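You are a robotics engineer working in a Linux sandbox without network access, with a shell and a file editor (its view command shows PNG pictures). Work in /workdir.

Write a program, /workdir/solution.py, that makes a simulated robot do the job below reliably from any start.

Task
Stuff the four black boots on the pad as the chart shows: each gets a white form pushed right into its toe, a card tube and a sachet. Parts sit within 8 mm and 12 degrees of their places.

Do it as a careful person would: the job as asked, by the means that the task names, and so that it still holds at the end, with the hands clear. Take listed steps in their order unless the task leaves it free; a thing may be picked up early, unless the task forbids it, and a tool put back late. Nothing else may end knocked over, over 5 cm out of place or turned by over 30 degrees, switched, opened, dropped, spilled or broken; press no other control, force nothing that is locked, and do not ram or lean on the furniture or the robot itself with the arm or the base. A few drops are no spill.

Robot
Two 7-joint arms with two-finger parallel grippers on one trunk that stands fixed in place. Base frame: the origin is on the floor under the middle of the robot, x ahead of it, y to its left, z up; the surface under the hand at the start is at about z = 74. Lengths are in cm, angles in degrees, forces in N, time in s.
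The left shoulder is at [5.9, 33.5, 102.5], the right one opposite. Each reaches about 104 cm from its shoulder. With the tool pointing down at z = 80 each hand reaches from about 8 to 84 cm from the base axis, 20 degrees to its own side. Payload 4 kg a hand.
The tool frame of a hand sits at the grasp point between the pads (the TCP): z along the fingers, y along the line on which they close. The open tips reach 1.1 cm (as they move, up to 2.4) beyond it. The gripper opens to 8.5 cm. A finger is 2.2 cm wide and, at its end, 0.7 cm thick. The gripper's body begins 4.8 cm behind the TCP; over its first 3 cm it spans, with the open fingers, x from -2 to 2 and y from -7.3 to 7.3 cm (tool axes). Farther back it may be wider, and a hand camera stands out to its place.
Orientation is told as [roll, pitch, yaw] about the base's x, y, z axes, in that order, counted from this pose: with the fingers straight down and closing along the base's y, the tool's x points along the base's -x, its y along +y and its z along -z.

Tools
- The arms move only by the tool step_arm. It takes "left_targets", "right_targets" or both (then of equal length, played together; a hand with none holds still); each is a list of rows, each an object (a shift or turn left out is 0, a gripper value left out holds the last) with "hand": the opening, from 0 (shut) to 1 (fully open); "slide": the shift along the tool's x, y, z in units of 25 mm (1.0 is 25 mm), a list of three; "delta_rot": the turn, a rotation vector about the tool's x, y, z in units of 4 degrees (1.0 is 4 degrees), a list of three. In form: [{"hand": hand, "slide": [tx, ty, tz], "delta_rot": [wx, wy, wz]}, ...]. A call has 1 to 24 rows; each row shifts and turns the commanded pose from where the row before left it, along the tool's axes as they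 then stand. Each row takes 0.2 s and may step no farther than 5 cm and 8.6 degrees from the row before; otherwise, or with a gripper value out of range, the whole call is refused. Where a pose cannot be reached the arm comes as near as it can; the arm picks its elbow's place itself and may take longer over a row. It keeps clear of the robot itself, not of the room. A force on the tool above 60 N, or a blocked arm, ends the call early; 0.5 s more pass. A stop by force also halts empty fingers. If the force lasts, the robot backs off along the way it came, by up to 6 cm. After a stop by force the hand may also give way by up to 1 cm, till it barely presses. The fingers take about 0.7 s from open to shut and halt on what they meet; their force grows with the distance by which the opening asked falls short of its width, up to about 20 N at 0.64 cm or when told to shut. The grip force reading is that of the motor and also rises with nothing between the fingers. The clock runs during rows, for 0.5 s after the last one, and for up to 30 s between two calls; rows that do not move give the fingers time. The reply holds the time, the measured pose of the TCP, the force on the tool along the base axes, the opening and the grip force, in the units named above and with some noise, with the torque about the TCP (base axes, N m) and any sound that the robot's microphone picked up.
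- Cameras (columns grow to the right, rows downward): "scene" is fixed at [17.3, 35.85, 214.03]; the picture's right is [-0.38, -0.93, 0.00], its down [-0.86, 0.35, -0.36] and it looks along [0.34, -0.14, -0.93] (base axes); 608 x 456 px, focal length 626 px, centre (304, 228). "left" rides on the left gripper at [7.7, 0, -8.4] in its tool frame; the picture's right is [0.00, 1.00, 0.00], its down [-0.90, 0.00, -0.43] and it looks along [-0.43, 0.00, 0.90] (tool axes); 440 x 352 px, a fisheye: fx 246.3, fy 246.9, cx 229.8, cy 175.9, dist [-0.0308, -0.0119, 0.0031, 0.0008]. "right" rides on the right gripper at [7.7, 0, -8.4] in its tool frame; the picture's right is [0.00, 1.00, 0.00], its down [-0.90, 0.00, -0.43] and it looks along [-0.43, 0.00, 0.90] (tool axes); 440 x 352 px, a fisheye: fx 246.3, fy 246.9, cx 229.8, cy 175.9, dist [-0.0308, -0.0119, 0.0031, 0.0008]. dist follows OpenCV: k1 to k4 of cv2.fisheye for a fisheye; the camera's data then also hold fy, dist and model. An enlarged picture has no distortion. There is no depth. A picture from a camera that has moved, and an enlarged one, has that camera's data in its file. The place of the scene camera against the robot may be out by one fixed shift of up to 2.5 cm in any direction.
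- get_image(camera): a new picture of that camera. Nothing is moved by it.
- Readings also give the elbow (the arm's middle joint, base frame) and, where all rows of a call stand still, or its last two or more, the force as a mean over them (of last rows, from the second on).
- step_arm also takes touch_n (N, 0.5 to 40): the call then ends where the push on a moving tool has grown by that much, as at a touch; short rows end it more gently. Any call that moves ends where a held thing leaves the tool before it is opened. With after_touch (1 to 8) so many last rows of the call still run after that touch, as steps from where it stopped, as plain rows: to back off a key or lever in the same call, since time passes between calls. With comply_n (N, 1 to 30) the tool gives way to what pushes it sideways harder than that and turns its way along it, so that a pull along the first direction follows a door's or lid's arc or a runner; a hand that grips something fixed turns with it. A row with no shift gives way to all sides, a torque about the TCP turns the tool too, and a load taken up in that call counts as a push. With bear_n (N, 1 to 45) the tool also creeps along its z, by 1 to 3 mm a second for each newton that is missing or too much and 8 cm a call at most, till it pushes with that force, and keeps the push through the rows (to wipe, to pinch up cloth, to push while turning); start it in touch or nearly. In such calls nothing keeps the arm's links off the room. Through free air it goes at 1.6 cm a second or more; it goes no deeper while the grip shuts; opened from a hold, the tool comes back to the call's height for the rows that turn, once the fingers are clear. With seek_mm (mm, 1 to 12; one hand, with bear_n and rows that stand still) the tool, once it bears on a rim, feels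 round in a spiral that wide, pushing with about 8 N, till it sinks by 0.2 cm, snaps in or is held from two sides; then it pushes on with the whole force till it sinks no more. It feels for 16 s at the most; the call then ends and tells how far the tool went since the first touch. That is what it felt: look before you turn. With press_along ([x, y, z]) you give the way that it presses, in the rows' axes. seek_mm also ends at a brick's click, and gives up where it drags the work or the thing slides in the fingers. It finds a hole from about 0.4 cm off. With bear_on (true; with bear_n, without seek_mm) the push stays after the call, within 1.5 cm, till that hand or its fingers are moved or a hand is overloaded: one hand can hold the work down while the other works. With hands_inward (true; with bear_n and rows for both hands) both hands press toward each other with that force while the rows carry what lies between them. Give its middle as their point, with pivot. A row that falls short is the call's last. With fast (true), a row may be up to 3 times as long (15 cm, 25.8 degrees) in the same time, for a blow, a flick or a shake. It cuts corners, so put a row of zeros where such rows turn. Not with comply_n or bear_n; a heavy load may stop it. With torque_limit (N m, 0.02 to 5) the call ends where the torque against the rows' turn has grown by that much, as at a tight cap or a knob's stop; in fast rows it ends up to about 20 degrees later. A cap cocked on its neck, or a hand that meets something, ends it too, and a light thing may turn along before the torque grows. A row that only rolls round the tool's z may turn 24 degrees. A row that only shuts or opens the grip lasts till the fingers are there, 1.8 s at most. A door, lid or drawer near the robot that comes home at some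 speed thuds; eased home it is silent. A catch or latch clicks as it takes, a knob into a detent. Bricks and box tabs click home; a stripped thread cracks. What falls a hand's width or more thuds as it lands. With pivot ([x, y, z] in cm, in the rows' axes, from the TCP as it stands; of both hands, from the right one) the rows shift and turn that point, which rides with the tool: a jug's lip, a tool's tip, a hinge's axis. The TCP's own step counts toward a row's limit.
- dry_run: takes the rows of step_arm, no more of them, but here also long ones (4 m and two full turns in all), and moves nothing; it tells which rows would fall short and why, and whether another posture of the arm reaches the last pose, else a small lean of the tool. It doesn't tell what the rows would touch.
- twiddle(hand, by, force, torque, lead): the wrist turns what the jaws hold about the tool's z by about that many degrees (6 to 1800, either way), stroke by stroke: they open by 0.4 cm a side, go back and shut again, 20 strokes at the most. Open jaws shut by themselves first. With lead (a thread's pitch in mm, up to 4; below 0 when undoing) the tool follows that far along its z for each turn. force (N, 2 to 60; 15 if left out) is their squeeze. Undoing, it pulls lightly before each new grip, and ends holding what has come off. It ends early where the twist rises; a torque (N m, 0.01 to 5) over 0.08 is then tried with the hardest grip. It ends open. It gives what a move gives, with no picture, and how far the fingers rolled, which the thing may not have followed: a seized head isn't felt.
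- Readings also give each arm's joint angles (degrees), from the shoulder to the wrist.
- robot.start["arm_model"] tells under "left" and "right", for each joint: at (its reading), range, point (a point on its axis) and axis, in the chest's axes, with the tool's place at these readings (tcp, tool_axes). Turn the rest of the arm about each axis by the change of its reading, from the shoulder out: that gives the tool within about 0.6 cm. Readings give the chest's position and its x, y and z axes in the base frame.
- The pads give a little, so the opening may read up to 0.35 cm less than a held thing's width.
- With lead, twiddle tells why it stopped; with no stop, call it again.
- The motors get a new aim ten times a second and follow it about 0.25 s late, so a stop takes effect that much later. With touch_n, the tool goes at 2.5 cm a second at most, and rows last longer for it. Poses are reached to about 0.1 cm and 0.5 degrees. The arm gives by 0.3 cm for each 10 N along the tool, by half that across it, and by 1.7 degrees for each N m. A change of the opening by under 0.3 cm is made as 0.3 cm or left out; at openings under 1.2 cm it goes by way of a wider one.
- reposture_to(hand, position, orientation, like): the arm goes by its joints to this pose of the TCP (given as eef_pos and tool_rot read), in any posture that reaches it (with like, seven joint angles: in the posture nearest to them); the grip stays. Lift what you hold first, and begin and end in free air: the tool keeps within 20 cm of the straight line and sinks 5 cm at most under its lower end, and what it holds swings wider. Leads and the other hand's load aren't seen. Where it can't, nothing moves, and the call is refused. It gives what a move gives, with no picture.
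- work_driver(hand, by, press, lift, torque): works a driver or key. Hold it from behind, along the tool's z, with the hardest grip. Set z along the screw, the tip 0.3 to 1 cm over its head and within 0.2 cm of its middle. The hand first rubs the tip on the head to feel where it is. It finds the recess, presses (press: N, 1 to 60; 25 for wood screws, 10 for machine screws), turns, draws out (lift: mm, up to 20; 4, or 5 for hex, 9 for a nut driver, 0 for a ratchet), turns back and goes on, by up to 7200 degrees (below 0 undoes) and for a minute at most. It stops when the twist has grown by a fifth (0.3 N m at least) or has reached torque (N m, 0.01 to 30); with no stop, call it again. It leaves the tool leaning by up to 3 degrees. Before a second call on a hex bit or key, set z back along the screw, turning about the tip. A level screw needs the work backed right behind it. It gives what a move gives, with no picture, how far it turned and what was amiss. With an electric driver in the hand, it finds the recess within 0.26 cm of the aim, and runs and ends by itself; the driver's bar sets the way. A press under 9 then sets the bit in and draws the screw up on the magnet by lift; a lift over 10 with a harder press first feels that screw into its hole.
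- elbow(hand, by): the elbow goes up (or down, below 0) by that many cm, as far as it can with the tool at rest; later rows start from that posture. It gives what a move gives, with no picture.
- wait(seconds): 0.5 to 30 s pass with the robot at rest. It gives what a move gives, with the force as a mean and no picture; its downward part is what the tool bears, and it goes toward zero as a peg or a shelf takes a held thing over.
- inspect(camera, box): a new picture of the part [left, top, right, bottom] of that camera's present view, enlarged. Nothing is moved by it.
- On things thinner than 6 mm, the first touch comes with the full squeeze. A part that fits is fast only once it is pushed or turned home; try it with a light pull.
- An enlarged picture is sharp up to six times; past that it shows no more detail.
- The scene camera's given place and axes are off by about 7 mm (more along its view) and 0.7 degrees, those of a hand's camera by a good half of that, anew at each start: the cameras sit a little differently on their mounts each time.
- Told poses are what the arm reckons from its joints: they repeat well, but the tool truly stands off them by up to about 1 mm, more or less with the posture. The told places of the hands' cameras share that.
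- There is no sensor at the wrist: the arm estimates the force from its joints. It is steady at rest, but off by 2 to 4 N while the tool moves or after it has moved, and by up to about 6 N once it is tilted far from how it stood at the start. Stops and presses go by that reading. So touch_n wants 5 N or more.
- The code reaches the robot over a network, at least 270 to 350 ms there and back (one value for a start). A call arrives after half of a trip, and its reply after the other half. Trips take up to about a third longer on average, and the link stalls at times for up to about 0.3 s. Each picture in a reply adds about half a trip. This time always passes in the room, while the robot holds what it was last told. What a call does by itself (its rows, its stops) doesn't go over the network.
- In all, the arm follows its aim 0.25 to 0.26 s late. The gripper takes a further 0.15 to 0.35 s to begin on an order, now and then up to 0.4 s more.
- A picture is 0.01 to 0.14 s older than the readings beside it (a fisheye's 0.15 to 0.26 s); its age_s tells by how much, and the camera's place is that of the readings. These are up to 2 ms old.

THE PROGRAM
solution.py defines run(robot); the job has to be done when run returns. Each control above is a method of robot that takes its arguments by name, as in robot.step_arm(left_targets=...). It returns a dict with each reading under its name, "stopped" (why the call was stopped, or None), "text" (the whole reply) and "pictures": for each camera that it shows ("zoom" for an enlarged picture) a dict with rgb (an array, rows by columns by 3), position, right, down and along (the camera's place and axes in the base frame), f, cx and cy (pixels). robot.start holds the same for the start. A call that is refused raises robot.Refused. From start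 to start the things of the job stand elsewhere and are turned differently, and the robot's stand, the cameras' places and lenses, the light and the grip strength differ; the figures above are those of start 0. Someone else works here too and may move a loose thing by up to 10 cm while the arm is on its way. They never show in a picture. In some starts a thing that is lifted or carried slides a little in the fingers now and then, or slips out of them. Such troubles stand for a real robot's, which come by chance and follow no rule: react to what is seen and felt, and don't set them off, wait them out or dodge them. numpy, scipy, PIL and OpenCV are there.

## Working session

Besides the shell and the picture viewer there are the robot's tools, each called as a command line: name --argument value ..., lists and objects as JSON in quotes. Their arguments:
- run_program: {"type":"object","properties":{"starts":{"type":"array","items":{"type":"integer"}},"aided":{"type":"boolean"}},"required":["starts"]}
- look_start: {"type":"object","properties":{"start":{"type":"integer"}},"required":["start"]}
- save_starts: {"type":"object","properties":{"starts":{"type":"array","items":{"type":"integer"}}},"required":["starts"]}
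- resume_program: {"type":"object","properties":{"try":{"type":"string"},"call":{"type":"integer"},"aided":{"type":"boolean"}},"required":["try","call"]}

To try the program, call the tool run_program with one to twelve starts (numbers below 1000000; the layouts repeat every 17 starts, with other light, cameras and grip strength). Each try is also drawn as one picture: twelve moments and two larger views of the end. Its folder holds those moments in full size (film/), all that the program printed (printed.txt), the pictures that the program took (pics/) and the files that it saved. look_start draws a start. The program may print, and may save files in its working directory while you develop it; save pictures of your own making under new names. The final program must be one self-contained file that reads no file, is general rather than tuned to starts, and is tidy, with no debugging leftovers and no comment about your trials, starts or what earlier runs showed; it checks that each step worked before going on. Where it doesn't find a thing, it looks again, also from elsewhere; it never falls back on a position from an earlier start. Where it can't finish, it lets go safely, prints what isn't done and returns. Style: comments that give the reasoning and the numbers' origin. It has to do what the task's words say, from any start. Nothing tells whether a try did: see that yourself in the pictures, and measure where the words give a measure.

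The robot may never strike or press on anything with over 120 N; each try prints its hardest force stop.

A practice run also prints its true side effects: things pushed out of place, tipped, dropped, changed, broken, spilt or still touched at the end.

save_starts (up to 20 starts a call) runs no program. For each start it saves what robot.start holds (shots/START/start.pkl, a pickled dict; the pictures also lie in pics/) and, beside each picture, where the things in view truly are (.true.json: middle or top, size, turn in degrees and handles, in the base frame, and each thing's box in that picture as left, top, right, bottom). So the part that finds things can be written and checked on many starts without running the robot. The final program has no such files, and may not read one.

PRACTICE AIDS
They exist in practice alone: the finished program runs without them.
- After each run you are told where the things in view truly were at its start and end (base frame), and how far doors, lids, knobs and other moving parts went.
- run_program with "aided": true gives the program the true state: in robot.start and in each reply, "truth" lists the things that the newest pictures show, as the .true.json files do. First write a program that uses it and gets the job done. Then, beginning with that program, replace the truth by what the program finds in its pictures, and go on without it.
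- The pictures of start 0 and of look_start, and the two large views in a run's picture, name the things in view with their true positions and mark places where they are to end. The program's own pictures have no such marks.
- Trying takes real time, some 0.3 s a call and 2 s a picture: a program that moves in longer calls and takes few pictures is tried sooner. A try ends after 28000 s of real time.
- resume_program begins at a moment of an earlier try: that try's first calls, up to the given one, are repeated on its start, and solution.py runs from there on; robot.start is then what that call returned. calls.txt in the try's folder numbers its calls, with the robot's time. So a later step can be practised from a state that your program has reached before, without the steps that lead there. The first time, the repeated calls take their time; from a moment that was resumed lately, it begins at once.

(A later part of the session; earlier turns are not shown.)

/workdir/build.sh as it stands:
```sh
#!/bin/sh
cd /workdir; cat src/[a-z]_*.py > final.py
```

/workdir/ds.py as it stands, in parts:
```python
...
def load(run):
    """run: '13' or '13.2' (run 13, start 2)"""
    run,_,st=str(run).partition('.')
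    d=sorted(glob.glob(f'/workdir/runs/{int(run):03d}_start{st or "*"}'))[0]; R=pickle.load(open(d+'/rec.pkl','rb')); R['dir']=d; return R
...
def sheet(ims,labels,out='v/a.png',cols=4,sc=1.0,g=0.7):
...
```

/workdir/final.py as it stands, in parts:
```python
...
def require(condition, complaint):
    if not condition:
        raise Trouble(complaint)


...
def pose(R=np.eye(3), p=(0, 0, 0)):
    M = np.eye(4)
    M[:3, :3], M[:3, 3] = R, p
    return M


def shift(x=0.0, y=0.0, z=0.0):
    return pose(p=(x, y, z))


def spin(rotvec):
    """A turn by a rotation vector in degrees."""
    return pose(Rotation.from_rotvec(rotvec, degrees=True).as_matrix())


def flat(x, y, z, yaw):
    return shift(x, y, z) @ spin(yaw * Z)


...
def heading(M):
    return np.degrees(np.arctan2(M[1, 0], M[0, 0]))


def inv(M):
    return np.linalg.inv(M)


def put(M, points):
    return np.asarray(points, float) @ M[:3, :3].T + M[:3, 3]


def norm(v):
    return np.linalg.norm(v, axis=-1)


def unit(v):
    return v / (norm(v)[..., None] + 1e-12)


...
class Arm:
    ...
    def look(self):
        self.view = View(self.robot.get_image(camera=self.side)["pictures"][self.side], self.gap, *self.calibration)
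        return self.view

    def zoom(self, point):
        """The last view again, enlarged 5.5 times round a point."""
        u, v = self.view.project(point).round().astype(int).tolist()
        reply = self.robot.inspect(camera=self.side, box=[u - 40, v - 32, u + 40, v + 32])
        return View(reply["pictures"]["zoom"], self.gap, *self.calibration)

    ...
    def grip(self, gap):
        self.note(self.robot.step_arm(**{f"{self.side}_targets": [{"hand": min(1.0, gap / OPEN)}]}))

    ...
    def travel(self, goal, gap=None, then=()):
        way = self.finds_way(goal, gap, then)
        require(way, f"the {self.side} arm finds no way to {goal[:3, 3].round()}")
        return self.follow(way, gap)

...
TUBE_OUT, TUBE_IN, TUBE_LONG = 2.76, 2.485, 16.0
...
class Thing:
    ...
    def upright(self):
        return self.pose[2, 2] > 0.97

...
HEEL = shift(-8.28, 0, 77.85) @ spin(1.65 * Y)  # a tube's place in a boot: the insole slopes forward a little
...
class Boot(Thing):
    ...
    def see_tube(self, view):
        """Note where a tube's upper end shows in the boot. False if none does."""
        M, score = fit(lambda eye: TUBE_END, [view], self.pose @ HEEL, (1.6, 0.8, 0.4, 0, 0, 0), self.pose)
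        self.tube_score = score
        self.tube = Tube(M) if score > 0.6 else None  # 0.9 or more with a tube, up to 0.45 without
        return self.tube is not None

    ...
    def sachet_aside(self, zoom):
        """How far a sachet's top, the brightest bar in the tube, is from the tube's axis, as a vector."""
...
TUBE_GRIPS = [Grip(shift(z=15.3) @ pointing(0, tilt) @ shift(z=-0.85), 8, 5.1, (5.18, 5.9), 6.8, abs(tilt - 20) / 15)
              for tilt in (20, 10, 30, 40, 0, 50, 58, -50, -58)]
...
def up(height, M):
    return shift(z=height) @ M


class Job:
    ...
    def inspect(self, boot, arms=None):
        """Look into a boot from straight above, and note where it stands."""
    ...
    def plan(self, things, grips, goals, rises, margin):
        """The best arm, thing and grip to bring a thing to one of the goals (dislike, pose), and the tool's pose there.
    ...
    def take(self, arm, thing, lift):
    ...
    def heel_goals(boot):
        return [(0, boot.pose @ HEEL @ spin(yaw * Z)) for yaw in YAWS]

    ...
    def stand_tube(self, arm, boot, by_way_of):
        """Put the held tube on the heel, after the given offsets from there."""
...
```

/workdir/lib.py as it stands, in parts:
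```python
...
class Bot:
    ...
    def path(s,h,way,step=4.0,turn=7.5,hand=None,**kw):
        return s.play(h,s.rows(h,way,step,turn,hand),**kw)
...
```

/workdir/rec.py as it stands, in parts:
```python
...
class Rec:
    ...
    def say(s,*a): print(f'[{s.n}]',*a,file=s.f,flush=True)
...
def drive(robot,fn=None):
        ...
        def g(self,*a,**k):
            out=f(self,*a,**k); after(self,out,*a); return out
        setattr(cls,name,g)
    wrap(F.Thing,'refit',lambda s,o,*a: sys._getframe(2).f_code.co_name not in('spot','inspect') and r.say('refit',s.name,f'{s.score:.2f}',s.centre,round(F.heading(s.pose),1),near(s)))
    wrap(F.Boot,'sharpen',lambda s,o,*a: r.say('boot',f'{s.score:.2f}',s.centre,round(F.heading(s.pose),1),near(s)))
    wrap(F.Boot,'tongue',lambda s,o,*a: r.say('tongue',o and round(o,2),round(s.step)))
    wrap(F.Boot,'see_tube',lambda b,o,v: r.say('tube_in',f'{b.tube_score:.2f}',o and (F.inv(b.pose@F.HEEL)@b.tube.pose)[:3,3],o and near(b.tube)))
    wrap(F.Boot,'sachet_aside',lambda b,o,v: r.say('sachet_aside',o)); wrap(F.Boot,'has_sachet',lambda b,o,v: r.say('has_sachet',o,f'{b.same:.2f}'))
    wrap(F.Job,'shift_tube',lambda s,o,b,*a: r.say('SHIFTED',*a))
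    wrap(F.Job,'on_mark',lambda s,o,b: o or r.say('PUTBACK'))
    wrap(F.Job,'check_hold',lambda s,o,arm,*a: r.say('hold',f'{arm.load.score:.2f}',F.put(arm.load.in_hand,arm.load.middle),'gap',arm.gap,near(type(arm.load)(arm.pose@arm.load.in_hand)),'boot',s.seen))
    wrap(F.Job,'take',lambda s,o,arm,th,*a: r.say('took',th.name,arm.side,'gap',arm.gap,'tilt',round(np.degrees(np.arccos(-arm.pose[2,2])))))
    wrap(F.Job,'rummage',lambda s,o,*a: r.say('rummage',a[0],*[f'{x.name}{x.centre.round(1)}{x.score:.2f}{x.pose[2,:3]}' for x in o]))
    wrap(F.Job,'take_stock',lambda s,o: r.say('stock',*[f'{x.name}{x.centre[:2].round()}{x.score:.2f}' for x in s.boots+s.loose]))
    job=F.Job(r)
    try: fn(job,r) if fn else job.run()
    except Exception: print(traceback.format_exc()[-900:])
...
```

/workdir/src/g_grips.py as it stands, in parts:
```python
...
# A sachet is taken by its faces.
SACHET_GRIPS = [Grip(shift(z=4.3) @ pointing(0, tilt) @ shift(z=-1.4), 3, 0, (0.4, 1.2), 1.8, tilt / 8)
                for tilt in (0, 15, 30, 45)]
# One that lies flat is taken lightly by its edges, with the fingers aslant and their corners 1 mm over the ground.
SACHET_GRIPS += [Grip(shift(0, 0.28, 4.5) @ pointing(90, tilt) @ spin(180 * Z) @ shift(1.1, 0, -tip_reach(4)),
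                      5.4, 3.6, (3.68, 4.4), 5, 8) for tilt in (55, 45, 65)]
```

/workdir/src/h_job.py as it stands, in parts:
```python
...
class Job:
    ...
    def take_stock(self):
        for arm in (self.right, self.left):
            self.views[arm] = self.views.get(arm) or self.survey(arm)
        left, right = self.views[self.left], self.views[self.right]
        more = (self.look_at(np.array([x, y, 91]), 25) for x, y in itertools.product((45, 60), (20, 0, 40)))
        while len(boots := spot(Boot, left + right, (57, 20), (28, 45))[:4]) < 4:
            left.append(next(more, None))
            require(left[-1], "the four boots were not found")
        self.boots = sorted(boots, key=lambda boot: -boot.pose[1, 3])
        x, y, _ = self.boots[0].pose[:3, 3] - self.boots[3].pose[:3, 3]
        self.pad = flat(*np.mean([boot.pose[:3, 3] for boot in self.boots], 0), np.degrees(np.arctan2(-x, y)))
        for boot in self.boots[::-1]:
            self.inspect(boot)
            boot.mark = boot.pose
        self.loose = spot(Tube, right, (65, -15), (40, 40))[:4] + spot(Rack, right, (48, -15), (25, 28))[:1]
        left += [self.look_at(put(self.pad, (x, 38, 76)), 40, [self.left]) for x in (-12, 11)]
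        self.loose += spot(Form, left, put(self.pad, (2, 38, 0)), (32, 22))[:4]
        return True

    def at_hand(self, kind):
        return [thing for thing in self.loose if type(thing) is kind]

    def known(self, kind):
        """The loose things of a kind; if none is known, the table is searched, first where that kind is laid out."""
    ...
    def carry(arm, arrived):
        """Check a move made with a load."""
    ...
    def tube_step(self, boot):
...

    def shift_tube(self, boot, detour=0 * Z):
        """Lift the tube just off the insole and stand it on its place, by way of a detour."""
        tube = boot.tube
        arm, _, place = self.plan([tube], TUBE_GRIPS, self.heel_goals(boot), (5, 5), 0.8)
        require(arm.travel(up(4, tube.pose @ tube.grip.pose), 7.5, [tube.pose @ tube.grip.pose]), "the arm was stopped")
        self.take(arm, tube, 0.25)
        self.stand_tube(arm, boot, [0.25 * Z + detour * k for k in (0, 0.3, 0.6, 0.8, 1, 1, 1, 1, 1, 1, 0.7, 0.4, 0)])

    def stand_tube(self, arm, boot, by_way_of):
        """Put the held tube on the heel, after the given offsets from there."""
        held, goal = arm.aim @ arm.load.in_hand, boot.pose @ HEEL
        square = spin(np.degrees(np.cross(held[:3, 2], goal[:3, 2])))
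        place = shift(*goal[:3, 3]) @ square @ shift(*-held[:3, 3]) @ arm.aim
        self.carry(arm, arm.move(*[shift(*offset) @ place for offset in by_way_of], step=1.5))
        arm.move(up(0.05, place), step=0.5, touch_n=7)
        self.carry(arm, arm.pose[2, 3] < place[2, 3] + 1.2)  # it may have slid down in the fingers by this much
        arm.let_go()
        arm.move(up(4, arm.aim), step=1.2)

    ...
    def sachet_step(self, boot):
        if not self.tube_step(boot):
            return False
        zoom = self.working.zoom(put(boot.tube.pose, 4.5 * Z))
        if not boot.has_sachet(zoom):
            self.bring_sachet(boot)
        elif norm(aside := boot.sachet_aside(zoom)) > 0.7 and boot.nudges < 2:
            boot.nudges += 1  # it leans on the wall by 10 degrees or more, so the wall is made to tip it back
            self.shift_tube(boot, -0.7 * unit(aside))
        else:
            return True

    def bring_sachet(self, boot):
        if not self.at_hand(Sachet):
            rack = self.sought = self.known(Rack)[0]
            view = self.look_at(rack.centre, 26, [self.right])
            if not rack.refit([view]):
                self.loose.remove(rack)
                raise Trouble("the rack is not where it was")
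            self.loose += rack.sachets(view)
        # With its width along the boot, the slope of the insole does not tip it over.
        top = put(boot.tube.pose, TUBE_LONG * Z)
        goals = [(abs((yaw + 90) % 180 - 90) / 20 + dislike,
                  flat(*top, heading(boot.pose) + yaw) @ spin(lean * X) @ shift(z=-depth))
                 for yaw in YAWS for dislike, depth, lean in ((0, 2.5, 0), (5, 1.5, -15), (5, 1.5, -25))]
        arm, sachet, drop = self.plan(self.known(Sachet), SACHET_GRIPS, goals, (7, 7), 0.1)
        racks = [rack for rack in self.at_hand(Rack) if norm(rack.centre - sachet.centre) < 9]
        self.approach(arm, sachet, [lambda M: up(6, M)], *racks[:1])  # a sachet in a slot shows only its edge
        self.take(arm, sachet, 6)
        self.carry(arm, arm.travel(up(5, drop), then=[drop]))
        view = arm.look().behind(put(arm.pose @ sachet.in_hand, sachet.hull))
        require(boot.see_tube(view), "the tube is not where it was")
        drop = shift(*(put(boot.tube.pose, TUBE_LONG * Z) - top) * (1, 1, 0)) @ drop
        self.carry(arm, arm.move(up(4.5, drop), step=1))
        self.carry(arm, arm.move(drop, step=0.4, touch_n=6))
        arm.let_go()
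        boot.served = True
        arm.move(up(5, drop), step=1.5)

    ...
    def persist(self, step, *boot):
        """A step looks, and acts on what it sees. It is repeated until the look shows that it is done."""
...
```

```bash
cd /workdir && grep -h "took sachet" runs/020*/log.txt | awk '{print $6}' | sort | uniq -c | tr '\n' ' '; sed -n '293,296p' runs/020_start25/calls.txt
cat >> rec.py <<'E'

def resumed(robot,run,fn):
    """dev: continue from a moment of an earlier run, with its calibration; the boots come from the truth"""
    import ds,final as F
    R=ds.load(run)
    class P:
        def __getattr__(s,n): return getattr(robot,n)
    p=P(); p.start={**R['start'],**{k:v for k,v in robot.start.items() if k!='truth'}}
    if 'left_eef_pos' not in robot.start: p.start.update(robot.wait(seconds=0.5)); p.start['truth']=R['start']['truth']
    def go(job,r):
        for a in job.arms: a.calibration=R['cal'][a.side]
        job.boots=[F.Boot(F.flat(*t['centre'][:2],0,t['yaw'])) for t in R['start']['truth'] if 'black boot' in t['name']]
        x,y,_=job.boots[0].pose[:3,3]-job.boots[3].pose[:3,3]
        job.pad=F.flat(*np.mean([b.pose[:3,3] for b in job.boots],0),np.degrees(np.arctan2(-x,y)))
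        for b in job.boots: b.mark=b.pose
        job.working=min(job.arms,key=lambda a:abs(a.pose[1,3]))
        fn(job,r)
    drive(p,go)
E
cat > exp1.py <<'E'
from final import *
def state(job,r,boot,tag):
    boot.see_tube(job.inspect(boot)); z=job.working.zoom(put(boot.tube.pose,4.5*Z)); a=boot.sachet_aside(z)@boot.pose[:3,:3]
    H=boot.pose@HEEL; T=[e for e in r.log if e['truth'] and e['name']=='get_image'][-1]['truth']
    S=[t for t in T if 'sachet' in t['name'] and norm(t['centre']-H[:3,3])<7]
    print(tag,'aside',a[:2].round(1),'tube',(inv(H)@boot.tube.pose)[:2,3].round(1),*([put(inv(H),S[0]['centre'])[:2].round(1),'tilt',S[0]['tilt'],'yaw',round((S[0]['yaw']-heading(H)+90)%180-90)] if S else []),'boot',(inv(boot.mark)@boot.pose)[:2,3].round(1))
    return a
def stroke(job,boot,offs):
    tube=boot.tube
    arm,_,place=job.plan([tube],TUBE_GRIPS,job.heel_goals(boot),(5,5),0.8)
    arm.travel(up(4,tube.pose@tube.grip.pose),7.5,[tube.pose@tube.grip.pose]); job.take(arm,tube,0.25)
    job.stand_tube(arm,boot,[boot.pose[:3,:3]@o for o in offs])
def dither(points,step=0.08,h=0.9):
    P=[np.r_[points[0],0.25]]
    for a,b in zip(points,points[1:]):
        n=int(np.ceil(norm(np.subtract(b,a))/step))
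        for q in np.linspace(a,b,n+1)[1:]: P.append(np.r_[q,0.25+h*(len(P)%4 in (1,2))])
    return P+[np.r_[points[-1],0.25]]
def upset(s): return [np.array([0,y*s,0.25]) for y in (0,0.8,0.8,0.8,-0.8,-0.8,-0.8,0,0)]
def go(k):
  def f(job,r):
    boot=job.boots[k]; boot.pose=boot.pose; a=state(job,r,boot,'start'); boot.mark=boot.pose
    for i in range(8):
        if i%2==0: stroke(job,boot,dither([(0,0),(1.0,0),(-0.1,0)])); a=state(job,r,boot,' M2')
        else: stroke(job,boot,dither([(0,0),(-0.55,0),(0.7,0),(0,0)])); a=state(job,r,boot,' M3')
        stroke(job,boot,upset(1 if i%4<2 else -1)); a=state(job,r,boot,'upset')
  return f
E
cat > solution.py <<'E'
import sys; sys.path.insert(0,'/workdir')
from rec import resumed
import exp1
def run(robot): resumed(robot,'20.25',exp1.go(3))
E
```

```text
      4 0.75       8 0.76       4 0.77 293 620.0 s get_image
294 620.7 s inspect
295 622.4 s dry_run
296 625.7 s step_arm
```

resume_program --try "020_start25" --call 290 --aided true

```text
start 25: the program ran to its end; ended at 1012 s after 221 calls; force stops 0; side effects: none; picture: runs/021_start25/film.png
truly, at the start (base frame, cm): marked boot pad middle [57.2, 21.5, 74.2], turned -90.0 degrees; left black boot middle [57.1, 39.7, 84.2], turned 0.0 degrees; right black boot middle [57.1, 28.5, 84.2], turned 0.0 degrees; left black boot middle [57.1, 14.5, 84.2], turned 0.0 degrees; right black boot middle [57.1, 3.3, 84.2], turned 0.0 degrees; white shoe form middle [45.7, 51.8, 78.9], turned -1.0 degrees; card tube middle [60.9, -11.5, 82.0], turned -163.0 degrees; silica gel sachet middle [42.1, -15.9, 77.1], turned -85.0 degrees; white shoe form middle [45.5, 63.5, 78.9], turned -16.0 degrees; card tube middle [60.2, -24.5, 82.0],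 turned -81.0 degrees; silica gel sachet middle [42.7, -23.1, 77.1], turned -85.0 degrees; white shoe form middle [67.6, 53.9, 78.9], turned 2.0 degrees; card tube middle [85.5, -3.2, 82.0], turned -133.0 degrees; silica gel sachet middle [47.1, -15.5, 77.1], turned -85.0 degrees; white shoe form middle [64.0, 64.3, 78.9], turned -4.0 degrees; card tube middle [78.4, -19.4, 82.0], turned -69.0 degrees
truly, at the end (base frame, cm): marked boot pad middle [57.2, 21.5, 74.2], turned -90.0 degrees; left black boot middle [57.1, 39.7, 84.2], turned 0.0 degrees; right black boot middle [57.1, 28.5, 84.2], turned 0.0 degrees; left black boot middle [57.1, 14.5, 84.2], turned 0.0 degrees; right black boot middle [57.0, 3.5, 84.2], turned -1.0 degrees; white shoe form middle [61.0, 28.4, 81.4], turned 1.0 degrees; card tube middle [49.2, 39.8, 85.7], turned -135.0 degrees; silica gel sachet middle [49.0, 3.7, 80.3], turned 179.0 degrees; white shoe form middle [61.0, 39.7, 81.4], turned 0.0 degrees; card tube middle [49.3, 28.5, 85.7], turned -96.0 degrees; silica gel sachet middle [42.7, -23.1, 77.1], turned -85.0 degrees; white shoe form middle [61.0, 14.6, 81.4], turned -2.0 degrees; card tube middle [49.0, 3.4, 85.7], turned -136.0 degrees; silica gel sachet middle [47.0, -15.5, 77.1], turned -85.0 degrees; white shoe form middle [60.9, 3.4, 81.4], turned -1.0 degrees; card tube middle [49.4, 14.5, 85.7], turned -40.0 degrees
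start aside [ 0.2 -0.9] tube [0.  0.2] [ 0.6 -0.5] tilt 11 yaw 4 boot [-0.1  0. ]
 M2 aside [ 0.1 -1. ] tube [ 0.2 -0. ] [ 0.5 -0.6] tilt 15 yaw 2 boot [0. 0.]
upset aside [-0.1  1. ] tube [0.2 0.1] [0.5 0.8] tilt 17 yaw -1 boot [-0. -0.]
 M3 aside [0.  0.1] tube [-0.1 -0.1] [0.3 0. ] tilt 1 yaw 0 boot [0. 0.]
upset aside [-0.  -0.1] tube [0.2 0.1] [0.3 0. ] tilt 1 yaw 0 boot [-0.   0.1]
 M2 aside [0. 0.] tube [0.  0.1] [0.8 0. ] tilt 2 yaw 1 boot [-0.   0.1]
upset aside [-0.   0.1] tube [ 0.1 -0.1] [0.7 0.1] tilt 2 yaw 0 boot [-0.   0.1]
 M3 aside [ 0.  -0.1] tube [0.  0.1] [0.4 0.1] tilt 1 yaw 0 boot [-0.1  0.1]
upset aside [-0.   0.3] tube [ 0.3 -0.2] [0.4 0. ] tilt 1 yaw 0 boot [-0.1  0.1]
 M2 aside [0. 0.] tube [-0.1  0. ] [0.7 0. ] tilt 2 yaw -1 boot [-0.   0.1]
upset aside [0. 0.] tube [0.2 0.2] [0.7 0. ] tilt 2 yaw -1 boot [-0.1  0.1]
 M3 aside [0. 0.] tube [0. 0.] [0.5 0. ] tilt 1 yaw 0 boot [-0.1  0.1]
upset aside [0. 0.] tube [0.4 0. ] [0.5 0.1] tilt 1 yaw 1 boot [-0.   0.1]
 M2 aside [ 0.  -0.1] tube [-0.1  0.1] [0.5 0.1] tilt 1 yaw 1 boot [-0.1  0.1]
upset aside [-0.   0.4] tube [ 0.3 -0.2] [0.5 0.1] tilt 1 yaw 1 boot [-0.1  0.2]
 M3 aside [0. 0.] tube [-0.2  0. ] [0.3 0. ] tilt 1 yaw 0 boot [-0.1  0.1]
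upset aside [0.  0.2] tube [-0.1 -0.2] [0.3 0.1] tilt 1 yaw 0 boot [-0.1  0.2]
cpu 25 calls 221 t 1010.5
```

```bash
cd /workdir && python - <<'E'
s=open('exp1.py').read(); s=s[:s.index('def upset')]+'''
def upset(s,x): return [np.array([x,y*s,0.25]) for y in (0,0,0.9,0.9,-0.9,-0.9,0.9,0.9,-0.9,-0.9,0,0)]
def go(k):
  def f(job,r):
    boot=job.boots[k]; a=state(job,r,boot,'start'); boot.mark=boot.pose
    for i in range(10):
        if i%2==0: stroke(job,boot,dither([(0,0),(-0.6,0),(0.7,0),(0,0)])); a=state(job,r,boot,' M3')
        else: stroke(job,boot,dither([(0,0),(-0.6,0),(0,0)])); a=state(job,r,boot,' M4')
        if norm(a)<0.5: stroke(job,boot,upset(1 if i%4<2 else -1,-0.35)); a=state(job,r,boot,'upset')
  return f
'''
open('exp1.py','w').write(s)
E
sed -i "s/'20.25',exp1.go(3)/'20.24',exp1.go(1)/" solution.py
```

```text
(no output)
```

resume_program --try "020_start24" --call 343 --aided true

```text
start 24: the program ran to its end; ended at 973 s after 140 calls; force stops 0; side effects: none; picture: runs/022_start24/film.png
truly, at the start (base frame, cm): marked boot pad middle [59.5, 17.1, 74.2], turned -90.0 degrees; left black boot middle [59.3, 35.3, 84.2], turned 0.0 degrees; right black boot middle [59.4, 24.2, 84.2], turned 0.0 degrees; left black boot middle [59.5, 10.1, 84.2], turned 0.0 degrees; right black boot middle [59.6, -1.0, 84.2], turned 0.0 degrees; white shoe form middle [51.3, 48.3, 78.9], turned 1.0 degrees; card tube middle [72.6, -15.3, 82.0], turned -163.0 degrees; silica gel sachet middle [48.0, -18.3, 77.1], turned -76.0 degrees; white shoe form middle [52.1, 58.5, 78.9], turned -7.0 degrees; card tube middle [63.0, -28.2, 82.0], turned -94.0 degrees; silica gel sachet middle [49.8, -25.2, 77.1], turned -76.0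 degrees; white shoe form middle [71.7, 47.2, 78.9], turned 0.0 degrees; card tube middle [83.2, -11.9, 82.0], turned 82.0 degrees; silica gel sachet middle [52.8, -17.0, 77.1], turned -76.0 degrees; white shoe form middle [72.8, 61.0, 78.9], turned 6.0 degrees; card tube middle [82.4, -20.7, 82.0], turned -158.0 degrees
truly, at the end (base frame, cm): marked boot pad middle [59.6, 17.2, 74.2], turned -90.0 degrees; left black boot middle [59.4, 35.3, 84.2], turned 0.0 degrees; right black boot middle [59.4, 24.2, 84.2], turned 0.0 degrees; left black boot middle [59.6, 10.1, 84.2], turned 0.0 degrees; right black boot middle [59.6, -1.0, 84.2], turned 0.0 degrees; white shoe form middle [63.2, 35.4, 81.4], turned 0.0 degrees; card tube middle [51.4, 35.3, 85.7], turned -164.0 degrees; silica gel sachet middle [52.0, -1.3, 80.3], turned -180.0 degrees; white shoe form middle [63.4, 24.1, 81.4], turned 2.0 degrees; card tube middle [50.9, 23.9, 85.7], turned -110.0 degrees; silica gel sachet middle [50.8, 23.9, 80.0], turned -41.0 degrees; white shoe form middle [63.3, 10.2, 81.4], turned 1.0 degrees; card tube middle [51.9, 10.2, 85.7], turned 7.0 degrees; white shoe form middle [63.5, -1.0, 81.4], turned 1.0 degrees; card tube middle [51.7, -1.3, 85.7], turned 172.0 degrees; silica gel sachet middle [54.6, -24.0, 77.1], turned -75.0 degrees
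start aside [0.4 0.8] tube [ 0.1 -0.1] [0.5 0.1] tilt 26 yaw -23 boot [ 0.1 -0.3]
 M3 aside [0.8 0.6] tube [-0.1 -0. ] [0.  0.1] tilt 35 yaw -40 boot [ 0. -0.]
 M4 aside [0.6 0.8] tube [-0.6 -0.1] [-0.3  0. ] tilt 35 yaw -40 boot [ 0. -0.]
 M3 aside [0.3 0.6] tube [-0.8 -0.2] [-0.6 -0.1] tilt 35 yaw -39 boot [ 0. -0.]
 M4 aside [0.6 0.8] tube [-0.5 -0.1] [-0.3  0. ] tilt 35 yaw -40 boot [ 0. -0.]
 M3 aside [0.3 0.6] tube [-0.7 -0.2] [-0.5 -0.1] tilt 35 yaw -40 boot [ 0. -0.]
 M4 aside [0.7 0.7] tube [-0.7 -0.1] [-0.5 -0.1] tilt 35 yaw -41 boot [ 0.  -0.1]
 M3 aside [0.3 0.6] tube [-0.6 -0.1] [-0.6  0. ] tilt 35 yaw -41 boot [ 0. -0.]
 M4 aside [0.7 0.6] tube [-0.7 -0.2] [-0.5 -0.1] tilt 35 yaw -41 boot [-0. -0.]
 M3 aside [0.7 0.7] tube [-0.7 -0.2] [-0.5 -0.1] tilt 35 yaw -41 boot [ 0. -0.]
 M4 aside [0.8 0.6] tube [-0.6 -0.1] [-0.5  0. ] tilt 35 yaw -41 boot [ 0. -0.]
cpu 14 calls 140 t 970.9
```

```bash
cd /workdir && python - <<'E'
def sub(path,a,b):
    s=open(path).read(); assert s.count(a)==1,(path,a,s.count(a)); open(path,'w').write(s.replace(a,b))
f='src/h_job.py'
s=open(f).read()
i=s.index('    def shift_tube('); j=s.index('    def stand_tube(')
s=s[:i]+'''    def shift_tube(self, boot, by_way_of=(0.2 * Z,)):
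        """Lift the tube just off the insole and stand it on its place anew."""
        tube = boot.tube
        arm, _, place = self.plan([tube], TUBE_GRIPS, self.heel_goals(boot), (5, 5), 0.8)
        require(arm.travel(up(4, tube.pose @ tube.grip.pose), 7.5, [tube.pose @ tube.grip.pose]), "the arm was stopped")
        self.take(arm, tube, 0.2)
        self.stand_tube(arm, boot, by_way_of)

'''+s[j:]
i=s.index('            boot.nudges += 1'); j=s.index('        else:\n            return True\n\n    def bring_sachet')
s=s[:i]+'''            self.right_sachet(boot, unit(aside))
'''+s[j:]
s=s.replace('''    def bring_sachet(self, boot):''','''    def right_sachet(self, boot, aside):
        """The sachet leans on the wall by 10 degrees or more. The tube is stirred within its play to stand it up.

        One wall pushes its foot in, the other its top; then the hollow of the wall squares up each edge in turn.
        Bobbing by 2 mm, too little to let the sachet under the wall, keeps its corners from sticking.
        """
        boot.nudges += 1
        ahead = np.cross(aside, Z) * np.sign(np.cross(aside, Z) @ boot.pose[:3, 0])
        corners = [0 * Z, 0.75 * aside, -0.4 * aside, -0.6 * ahead, 0.7 * ahead, 0 * Z]
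        way = np.vstack([np.linspace(a, b, int(norm(b - a) / 0.05)) for a, b in zip(corners, corners[1:])])
        self.shift_tube(boot, way + np.outer(np.resize((0.1, 0.32, 0.32, 0.1), len(way)), Z))

    def bring_sachet(self, boot):''')
i=s.index('        # With its width along the boot'); j=s.index('        racks = [rack')
s=s[:i]+'''        # Let go with its width along the boot and its edge at the front wall, which slopes under it, it slides
        # down in the wall's hollow and stays upright. Held by its edges it goes less deep, and may have to lean.
        top, sachets = put(boot.tube.pose, TUBE_LONG * Z), self.known(Sachet)
        flat_ones = all(abs(sachet.pose[2, 1]) > 0.9 for sachet in sachets)
        ways = [(1.5, lean) for lean in (0, -8, -16)] if flat_ones else [(2.5, 0)]
        goals = [(abs((yaw + 90) % 180 - 90) / 10 - lean / 4, flat(*top, heading(boot.pose) + yaw) @ spin(lean * X) @ shift(z=-depth))
                 for yaw in YAWS for depth, lean in ways]
        arm, sachet, drop = self.plan(sachets, EDGE_GRIPS if flat_ones else FACE_GRIPS, goals, (7, 7), 0.1)
'''+s[j:]
s=s.replace('''        self.carry(arm, arm.move(drop, step=0.4, touch_n=6))
        arm.let_go()
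        boot.served = True
        arm.move(up(5, drop), step=1.5)''','''        self.carry(arm, arm.move(drop, shift(*0.28 * boot.pose[:3, 0]) @ drop, step=0.4, touch_n=6))
        arm.let_go()
        boot.served = True
        arm.move(up(5, arm.aim), step=1.5)''')
open(f,'w').write(s)
f='src/g_grips.py'
s=open(f).read().replace('SACHET_GRIPS = [','FACE_GRIPS = [').replace('SACHET_GRIPS += [','EDGE_GRIPS = [').replace('5, 8) for tilt in (55, 45, 65)]','5, abs(tilt - 50) / 10) for tilt in (50, 40, 60)]')
open(f,'w').write(s)
sub('rec.py',"r.say('SHIFTED',*a)","r.say('SHIFTED',len(a))")
s=open('exp1.py').read(); s=s[:s.index('def stroke')]+'''
def go(job,r):
    job.take_stock()
    for b in job.boots: job.persist(job.tube_step,b)
    move=Arm.let_go
    for b,lean in zip(job.boots[::-1],(6,-10,14,-20)):
        def let_go(arm,gap=None):
            if isinstance(arm.load,Sachet):
                P=flat(*put(b.tube.pose,15*Z),heading(b.pose)); arm.move(P@spin(lean*X)@inv(P)@shift(*-0.3*b.pose[:3,0])@arm.aim,step=0.4,angle=3)
            move(arm,gap)
        Arm.let_go=let_go
        job.tube_step(b); job.bring_sachet(b); a=state(job,r,b,f'lean{lean}')
        for i in range(2):
            if norm(a)>0.45: job.right_sachet(b,unit(b.pose[:3,:3]@a)); a=state(job,r,b,'  fix')
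'''
open('exp1.py','w').write(s.replace("print(tag","r.say('STATE',tag"))
open('solution.py','w').write('''import sys; sys.path.insert(0,'/workdir')
from rec import drive
import exp1
def run(robot): drive(robot,exp1.go)
''')
E
./build.sh; python -c "import exp1"
```

```text
(no output)
```

run_program --starts '[24,25,26]' --aided true

```text
start 24: the program ran to its end; ended at 363 s after 181 calls; force stops 0; side effects: stuff gel is still touched; picture: runs/023_start24/film.png
truly, at the start (base frame, cm): marked boot pad middle [59.5, 17.1, 74.2], turned -90.0 degrees; left black boot middle [59.3, 35.3, 84.2], turned 0.0 degrees; right black boot middle [59.4, 24.2, 84.2], turned 0.0 degrees; left black boot middle [59.5, 10.1, 84.2], turned 0.0 degrees; right black boot middle [59.6, -1.0, 84.2], turned 0.0 degrees; white shoe form middle [51.3, 48.3, 78.9], turned 1.0 degrees; card tube middle [72.6, -15.3, 82.0], turned -163.0 degrees; silica gel sachet middle [48.0, -18.3, 77.1], turned -76.0 degrees; white shoe form middle [52.1, 58.5, 78.9], turned -7.0 degrees; card tube middle [63.0, -28.2, 82.0], turned -94.0 degrees; silica gel sachet middle [49.8, -25.2, 77.1], turned -76.0 degrees; white shoe form middle [71.7, 47.2, 78.9], turned 0.0 degrees; card tube middle [83.2, -11.9, 82.0], turned 82.0 degrees; silica gel sachet middle [52.8, -17.0, 77.1], turned -76.0 degrees; white shoe form middle [72.8, 61.0, 78.9], turned 6.0 degrees; card tube middle [82.4, -20.7, 82.0], turned -158.0 degrees
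truly, at the end (base frame, cm): marked boot pad middle [59.5, 17.1, 74.2], turned -90.0 degrees; left black boot middle [59.3, 35.3, 84.2], turned 0.0 degrees; right black boot middle [59.4, 24.2, 84.2], turned 0.0 degrees; left black boot middle [59.5, 10.1, 84.2], turned 0.0 degrees; right black boot middle [59.6, -1.0, 84.2], turned 0.0 degrees; white shoe form middle [51.3, 48.3, 78.9], turned 1.0 degrees; card tube middle [51.2, 35.4, 85.7], turned -164.0 degrees; silica gel sachet middle [52.1, -1.2, 80.3], turned -179.0 degrees; white shoe form middle [52.1, 58.5, 78.9], turned -7.0 degrees; card tube middle [51.5, 24.0, 85.7], turned -109.0 degrees; silica gel sachet middle [49.7, -25.2, 77.1], turned -75.0 degrees; white shoe form middle [71.7, 47.2, 78.9], turned 0.0 degrees; card tube middle [51.7, 10.3, 85.7], turned 7.0 degrees; silica gel sachet middle [52.7, -17.0, 83.1], turned -75.0 degrees; white shoe form middle [72.8, 61.0, 78.9], turned 6.0 degrees; card tube middle [51.8, -1.2, 85.7], turned 173.0 degrees
/workdir/rec.py:54: RuntimeWarning: invalid value encountered in arccos
  wrap(F.Job,'take',lambda s,o,arm,th,*a: r.say('took',th.name,arm.side,'gap',arm.gap,'tilt',round(np.degrees(np.arccos(-arm.pose[2,2])))))
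l last):
  File "/workdir/rec.py", line 58, in drive
    try: fn(job,r) if fn else job.run()
         ~~^^^^^^^
  File "/workdir/exp1.py", line 19, in go
    job.tube_step(b); job.bring_sachet(b); a=state(job,r,b,f'lean{lean}')
                      ~~~~~~~~~~~~~~~~^^^
  File "/workdir/final.py", line 1401, in bring_sachet
    self.take(arm, sachet, 6)
    ~~~~~~~~~^^^^^^^^^^^^^^^^
  File "/workdir/rec.py", line 44, in g
    out=f(self,*a,**k); after(self,out,*a); return out
                        ~~~~~^^^^^^^^^^^^^
  File "/workdir/rec.py", line 54, in <lambda>
    wrap(F.Job,'take',lambda s,o,arm,th,*a: r.say('took',th.name,arm.side,'gap',arm.gap,'tilt',round(np.degrees(np.arccos(-arm.pose[2,2])))))
                                                                                               ~~~~~^^^^^^^^^^^^^^^^^^^^^^^^^^^^^^^^^^^^^^^
ValueError: cannot convert float NaN to integer

cpu 45 calls 181 t 362.7

start 25: the program ran to its end; ended at 594 s after 285 calls; force stops 0; side effects: none; picture: runs/023_start25/film.png
truly, at the start (base frame, cm): marked boot pad middle [57.2, 21.5, 74.2], turned -90.0 degrees; left black boot middle [57.1, 39.7, 84.2], turned 0.0 degrees; right black boot middle [57.1, 28.5, 84.2], turned 0.0 degrees; left black boot middle [57.1, 14.5, 84.2], turned 0.0 degrees; right black boot middle [57.1, 3.3, 84.2], turned 0.0 degrees; white shoe form middle [45.7, 51.8, 78.9], turned -1.0 degrees; card tube middle [60.9, -11.5, 82.0], turned -163.0 degrees; silica gel sachet middle [42.1, -15.9, 77.1], turned -85.0 degrees; white shoe form middle [45.5, 63.5, 78.9], turned -16.0 degrees; card tube middle [60.2, -24.5, 82.0], turned -81.0 degrees; silica gel sachet middle [42.7, -23.1, 77.1], turned -85.0 degrees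; white shoe form middle [67.6, 53.9, 78.9], turned 2.0 degrees; card tube middle [85.5, -3.2, 82.0], turned -133.0 degrees; silica gel sachet middle [47.1, -15.5, 77.1], turned -85.0 degrees; white shoe form middle [64.0, 64.3, 78.9], turned -4.0 degrees; card tube middle [78.4, -19.4, 82.0], turned -69.0 degrees
truly, at the end (base frame, cm): marked boot pad middle [57.2, 21.5, 74.2], turned -90.0 degrees; left black boot middle [57.1, 39.7, 84.2], turned 0.0 degrees; right black boot middle [57.1, 28.4, 84.2], turned 1.0 degrees; left black boot middle [57.1, 14.5, 84.2], turned 0.0 degrees; right black boot middle [57.1, 3.2, 84.2], turned 0.0 degrees; white shoe form middle [45.7, 51.8, 78.9], turned -1.0 degrees; card tube middle [49.2, 39.6, 85.7], turned -135.0 degrees; white shoe form middle [45.5, 63.5, 78.9], turned -16.0 degrees; card tube middle [49.2, 28.3, 85.7], turned -96.0 degrees; silica gel sachet middle [49.1, 28.3, 80.0], turned -173.0 degrees; white shoe form middle [67.6, 53.9, 78.9], turned 2.0 degrees; card tube middle [49.1, 3.2, 85.7], turned 166.0 degrees; white shoe form middle [64.0, 64.3, 78.9], turned -4.0 degrees; card tube middle [49.3, 14.6, 85.7], turned -40.0 degrees; silica gel sachet middle [49.6, 39.7, 80.3], turned 180.0 degrees; left sole middle [57.4, -55.9, 76.7], turned 0.0 degrees
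cpu 55 calls 285 t 591.5

start 26: the program ran to its end; ended at 714 s after 337 calls; force stops 0; side effects: none; picture: runs/023_start26/film.png
truly, at the start (base frame, cm): marked boot pad middle [53.9, 21.8, 74.2], turned -87.0 degrees; left black boot middle [52.9, 39.9, 84.2], turned 3.0 degrees; right black boot middle [53.5, 28.8, 84.2], turned 3.0 degrees; left black boot middle [54.1, 14.8, 84.2], turned 3.0 degrees; right black boot middle [54.6, 3.6, 84.2], turned 3.0 degrees; white shoe form middle [46.7, 53.0, 78.9], turned -1.0 degrees; card tube middle [66.6, -11.9, 82.0], turned -79.0 degrees; silica gel sachet middle [42.0, -13.1, 77.1], turned -60.0 degrees; white shoe form middle [46.1, 67.1, 78.9], turned 2.0 degrees; card tube middle [63.4, -23.3, 82.0], turned 99.0 degrees; silica gel sachet middle [45.5, -19.3, 77.1], turned -60.0 degrees; white shoe form middle [68.4, 53.7, 78.9], turned 1.0 degrees; card tube middle [77.6, -4.5, 82.0], turned 178.0 degrees; silica gel sachet middle [46.3, -10.6, 77.1], turned -60.0 degrees; white shoe form middle [66.4, 68.1, 78.9], turned 24.0 degrees; card tube middle [81.2, -13.4, 82.0], turned -50.0 degrees
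truly, at the end (base frame, cm): marked boot pad middle [53.9, 21.7, 74.2], turned -87.0 degrees; left black boot middle [52.9, 39.8, 84.2], turned 3.0 degrees; right black boot middle [53.4, 28.7, 84.2], turned 3.0 degrees; left black boot middle [54.1, 14.6, 84.2], turned 3.0 degrees; right black boot middle [54.6, 3.6, 84.2], turned 3.0 degrees; white shoe form middle [46.7, 53.0, 78.9], turned -1.0 degrees; card tube middle [45.0, 39.6, 85.7], turned -93.0 degrees; white shoe form middle [46.1, 67.1, 78.9], turned 2.0 degrees; card tube middle [46.2, 14.3, 85.7], turned 104.0 degrees; silica gel sachet middle [44.8, 39.6, 80.0], turned -166.0 degrees; white shoe form middle [68.4, 53.7, 78.9], turned 1.0 degrees; card tube middle [45.5, 28.3, 85.7], turned 167.0 degrees; white shoe form middle [66.4, 68.1, 78.9], turned 24.0 degrees; card tube middle [46.7, 3.1, 85.7], turned -72.0 degrees; left sole middle [57.4, -55.9, 76.7], turned 0.0 degrees; sole rest middle [57.2, -50.0, 75.1], turned -90.0 degrees
cpu 57 calls 337 t 712.2
```

```bash
cd /workdir && grep -h STATE runs/023*/log.txt | cut -d' ' -f3- | tr -s ' '
```

```text
lean6 aside [-0. -0.1] tube [ 0.3 -0.1] [0.8 0.1] tilt 2 yaw 0 boot [-0.1 -0.1]
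lean6 aside [ 0.2 -0.8] tube [ 0.1 -0.1] [ 0.4 -0.5] tilt 15 yaw 1 boot [-0.1 0. ]
 fix aside [ 0.1 -0.9] tube [-0.1 0.1] [ 0.4 -0.4] tilt 13 yaw 0 boot [-0.1 -0. ]
 fix aside [ 0.2 -0.9] tube [0. 0.1] [ 0.6 -0.3] tilt 10 yaw 5 boot [-0.1 -0. ]
lean-10 aside [-0. 0.4] tube [ 0.1 -0. ] [0.7 0. ] tilt 7 yaw 1 boot [ 0. -0.]
lean14 aside [ 0.1 -0.6] tube [-0.1 0.2] [0.4 0. ] tilt 13 yaw 2 boot [ 0. -0.]
 fix aside [-0.1 -0.3] tube [0.1 0.1] [0.2 0.1] tilt 34 yaw 6 boot [-0. -0.1]
lean-20 aside [0. 0.3] tube [ 0.2 -0.2] [ 0.7 -0. ] tilt 6 yaw 0 boot [-0. -0.]
lean6 aside [ 0.1 -0.9] tube [ 0.1 -0.2] [ 0.4 -0.5] tilt 14 yaw 2 boot [-0.1 -0.1]
 fix aside [0. 0.] tube [ 0. -0.] [ 0.2 -0. ] tilt 1 yaw 0 boot [-0.1 -0.1]
lean-10 aside [ 0.1 -1.1] tube [ 0.2 -0. ] [ 0.4 -0.4] tilt 19 yaw 3 boot [-0.1 -0.1]
 fix aside [ 0.2 -0.8] tube [0. 0.1] [ 0.5 -0.2] tilt 13 yaw 5 boot [-0.1 -0.2]
 fix aside [-0. -0.1] tube [0.1 0. ] [0.5 0.1] tilt 2 yaw 5 boot [-0.1 -0.2]
lean14 aside [ 0.1 -1.1] tube [0.1 0. ] [ 0.3 -0.3] tilt 18 yaw 7 boot [ 0. -0.1]
 fix aside [ 0.2 -1.1] tube [0.5 0. ] [ 0.7 -0.3] tilt 20 yaw 11 boot [ 0. -0.1]
 fix aside [ 0.1 -0.9] tube [0.1 0. ] [ 0.4 -0.1] tilt 20 yaw 9 boot [ 0. -0.1]
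lean-20 aside [ 0.1 -0.8] tube [0.1 0.1] [0.4 0.1] tilt 19 yaw 6 boot [-0. -0.]
 fix aside [0.1 0.2] tube [0.2 0.1] [0.2 0.1] tilt 35 yaw 11 boot [-0. -0.1]
```

```bash
cd /workdir && sed -i 's/np.arccos(-arm.pose\[2,2\])/np.arccos(min(1,-arm.pose[2,2]))/' rec.py && cat > src/a_a_doc.py <<'E'
"""Stuff four boots: a form into each toe, a card tube on each heel, a sachet down each tube.

Everything is found in the hand cameras' pictures, by fitting the things' outlines to the edges there. Each step
looks, acts on what it sees and looks again, until the look shows that it is done. Units: cm, degrees, N.
"""
E
./build.sh && head -8 final.py && cp final.py solution.py
```

```text
"""Stuff four boots: a form into each toe, a card tube on each heel, a sachet down each tube.

Everything is found in the hand cameras' pictures, by fitting the things' outlines to the edges there. Each step
looks, acts on what it sees and looks again, until the look shows that it is done. Units: cm, degrees, N.
"""
import contextlib
import copy
import itertools
```

run_program --starts '[101,102]'

```text
start 101: the program ran to its end; ended at 857 s after 421 calls; force stops 0; side effects: none; picture: runs/024_start101/film.png
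truly, at the start (base frame, cm): marked boot pad middle [64.7, 21.0, 74.2], turned -90.0 degrees; left black boot middle [64.6, 39.2, 84.2], turned 0.0 degrees; right black boot middle [64.6, 28.0, 84.2], turned 0.0 degrees; left black boot middle [64.6, 14.0, 84.2], turned 0.0 degrees; right black boot middle [64.6, 2.8, 84.2], turned 0.0 degrees; white shoe form middle [51.0, 51.2, 78.9], turned 1.0 degrees; card tube middle [65.9, -13.8, 82.0], turned -68.0 degrees; silica gel sachet middle [49.3, -11.7, 77.1], turned -85.0 degrees; white shoe form middle [50.9, 65.6, 78.9], turned -4.0 degrees; card tube middle [60.5, -30.2, 82.0], turned 170.0 degrees; silica gel sachet middle [49.9, -18.8, 77.1], turned -85.0 degrees; white shoe form middle [74.1, 52.2, 78.9], turned -7.0 degrees; card tube middle [78.8, -11.1, 82.0], turned 14.0 degrees; silica gel sachet middle [54.2, -11.2, 77.1], turned -85.0 degrees; white shoe form middle [68.8, 63.2, 78.9], turned 1.0 degrees; card tube middle [87.8, -24.0, 82.0], turned 34.0 degrees
truly, at the end (base frame, cm): marked boot pad middle [64.7, 21.0, 74.2], turned -90.0 degrees; left black boot middle [64.6, 39.3, 84.2], turned -1.0 degrees; right black boot middle [64.6, 28.0, 84.2], turned 0.0 degrees; left black boot middle [64.5, 14.1, 84.2], turned -1.0 degrees; right black boot middle [64.6, 2.8, 84.2], turned 0.0 degrees; card tube middle [56.7, 39.4, 85.7], turned -70.0 degrees; silica gel sachet middle [56.8, 3.0, 80.3], turned -180.0 degrees; card tube middle [57.0, 14.3, 85.7], turned -164.0 degrees; white shoe form middle [68.4, 2.8, 81.4], turned 1.0 degrees; card tube middle [56.7, 28.2, 85.7], turned 54.0 degrees; white shoe form middle [68.5, 14.0, 81.4], turned -3.0 degrees; card tube middle [56.4,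 2.9, 85.7], turned 8.0 degrees; link plate middle [50.2, 81.6, 77.2], turned 0.0 degrees; left sole middle [62.4, -55.9, 76.7], turned 0.0 degrees
Done: each boot has its form, tube and sachet.

start 102: the program ran to its end; ended at 753 s after 378 calls; force stops 0; side effects: none; picture: runs/024_start102/film.png
truly, at the start (base frame, cm): marked boot pad middle [62.2, 16.5, 74.2], turned -90.0 degrees; left black boot middle [62.1, 34.7, 84.2], turned 0.0 degrees; right black boot middle [62.1, 23.5, 84.2], turned 0.0 degrees; left black boot middle [62.1, 9.5, 84.2], turned 0.0 degrees; right black boot middle [62.1, -1.7, 84.2], turned 0.0 degrees; white shoe form middle [50.1, 48.1, 78.9], turned 3.0 degrees; card tube middle [60.7, -14.5, 82.0], turned 77.0 degrees; silica gel sachet middle [44.3, -16.7, 77.1], turned -89.0 degrees; white shoe form middle [50.6, 61.2, 78.9], turned -5.0 degrees; card tube middle [70.3, -31.4, 82.0], turned -39.0 degrees; silica gel sachet middle [44.4, -23.9, 77.1], turned -89.0 degrees; white shoe form middle [69.2, 47.6, 78.9], turned -1.0 degrees; card tube middle [71.9, -14.5, 82.0], turned 111.0 degrees; silica gel sachet middle [49.3, -16.6, 77.1], turned -89.0 degrees; white shoe form middle [79.7, 59.1, 78.9], turned 7.0 degrees; card tube middle [94.4, -15.7, 82.0], turned 95.0 degrees
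truly, at the end (base frame, cm): marked boot pad middle [62.2, 16.5, 74.2], turned -90.0 degrees; left black boot middle [62.1, 34.7, 84.2], turned 0.0 degrees; right black boot middle [62.1, 23.6, 84.2], turned 0.0 degrees; left black boot middle [62.1, 9.5, 84.2], turned 0.0 degrees; right black boot middle [62.1, -1.7, 84.2], turned 0.0 degrees; white shoe form middle [65.9, 34.7, 81.4], turned 0.0 degrees; card tube middle [54.2, 34.8, 85.7], turned 47.0 degrees; silica gel sachet middle [54.5, -1.5, 80.3], turned -179.0 degrees; white shoe form middle [66.0, 23.4, 81.4], turned 0.0 degrees; card tube middle [54.0, 9.7, 85.7], turned -10.0 degrees; silica gel sachet middle [54.4, 23.5, 80.3], turned 179.0 degrees; white shoe form middle [65.9, 9.6, 81.4], turned -1.0 degrees; card tube middle [54.0, 23.5, 85.7], turned 96.0 degrees; silica gel sachet middle [54.4, 9.6, 80.3], turned -180.0 degrees; white shoe form middle [65.9, -1.7, 81.4], turned 1.0 degrees; card tube middle [54.1, -1.7, 85.7], turned 81.0 degrees
Done: each boot has its form, tube and sachet.
```

```bash
cd /workdir; cp solution.py fallback1.py; ls runs/024_start101/ runs/024_start101/pics | tail -22 | tr '\n' ' '; cat > zs.py <<'E'
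"""dev: contact sheet of the last zoom pictures of unaided runs"""
import glob,sys,cv2,numpy as np,ds
ims=[];lab=[]
n=int(sys.argv[2]) if len(sys.argv)>2 else 4
for d in sorted(glob.glob(f'/workdir/runs/{sys.argv[1]}')):
    Zs=sorted(glob.glob(d+'/pics/*zoom*.png'))
    for f in Zs[-n:]:
        im=cv2.imread(f)[...,::-1]; ims.append(im[70:370,70:370]); lab.append(d.split('start')[1]+' '+f.split('/')[-1][:3])
ds.sheet(ims,lab,cols=8,sc=float(sys.argv[3]) if len(sys.argv)>3 else 0.55,g=0.35)
E
python zs.py '024*' 12
```

```text
443_left.json 443_left.png 451_left.json 451_left.png 452_zoom.json 452_zoom.png 455_left.json 455_left.png 456_zoom.json 456_zoom.png 459_left.json 459_left.png 460_zoom.json 460_zoom.png 463_left.json 463_left.png 464_zoom.json 464_zoom.png 467_left.json 467_left.png 468_zoom.json 468_zoom.png 
```

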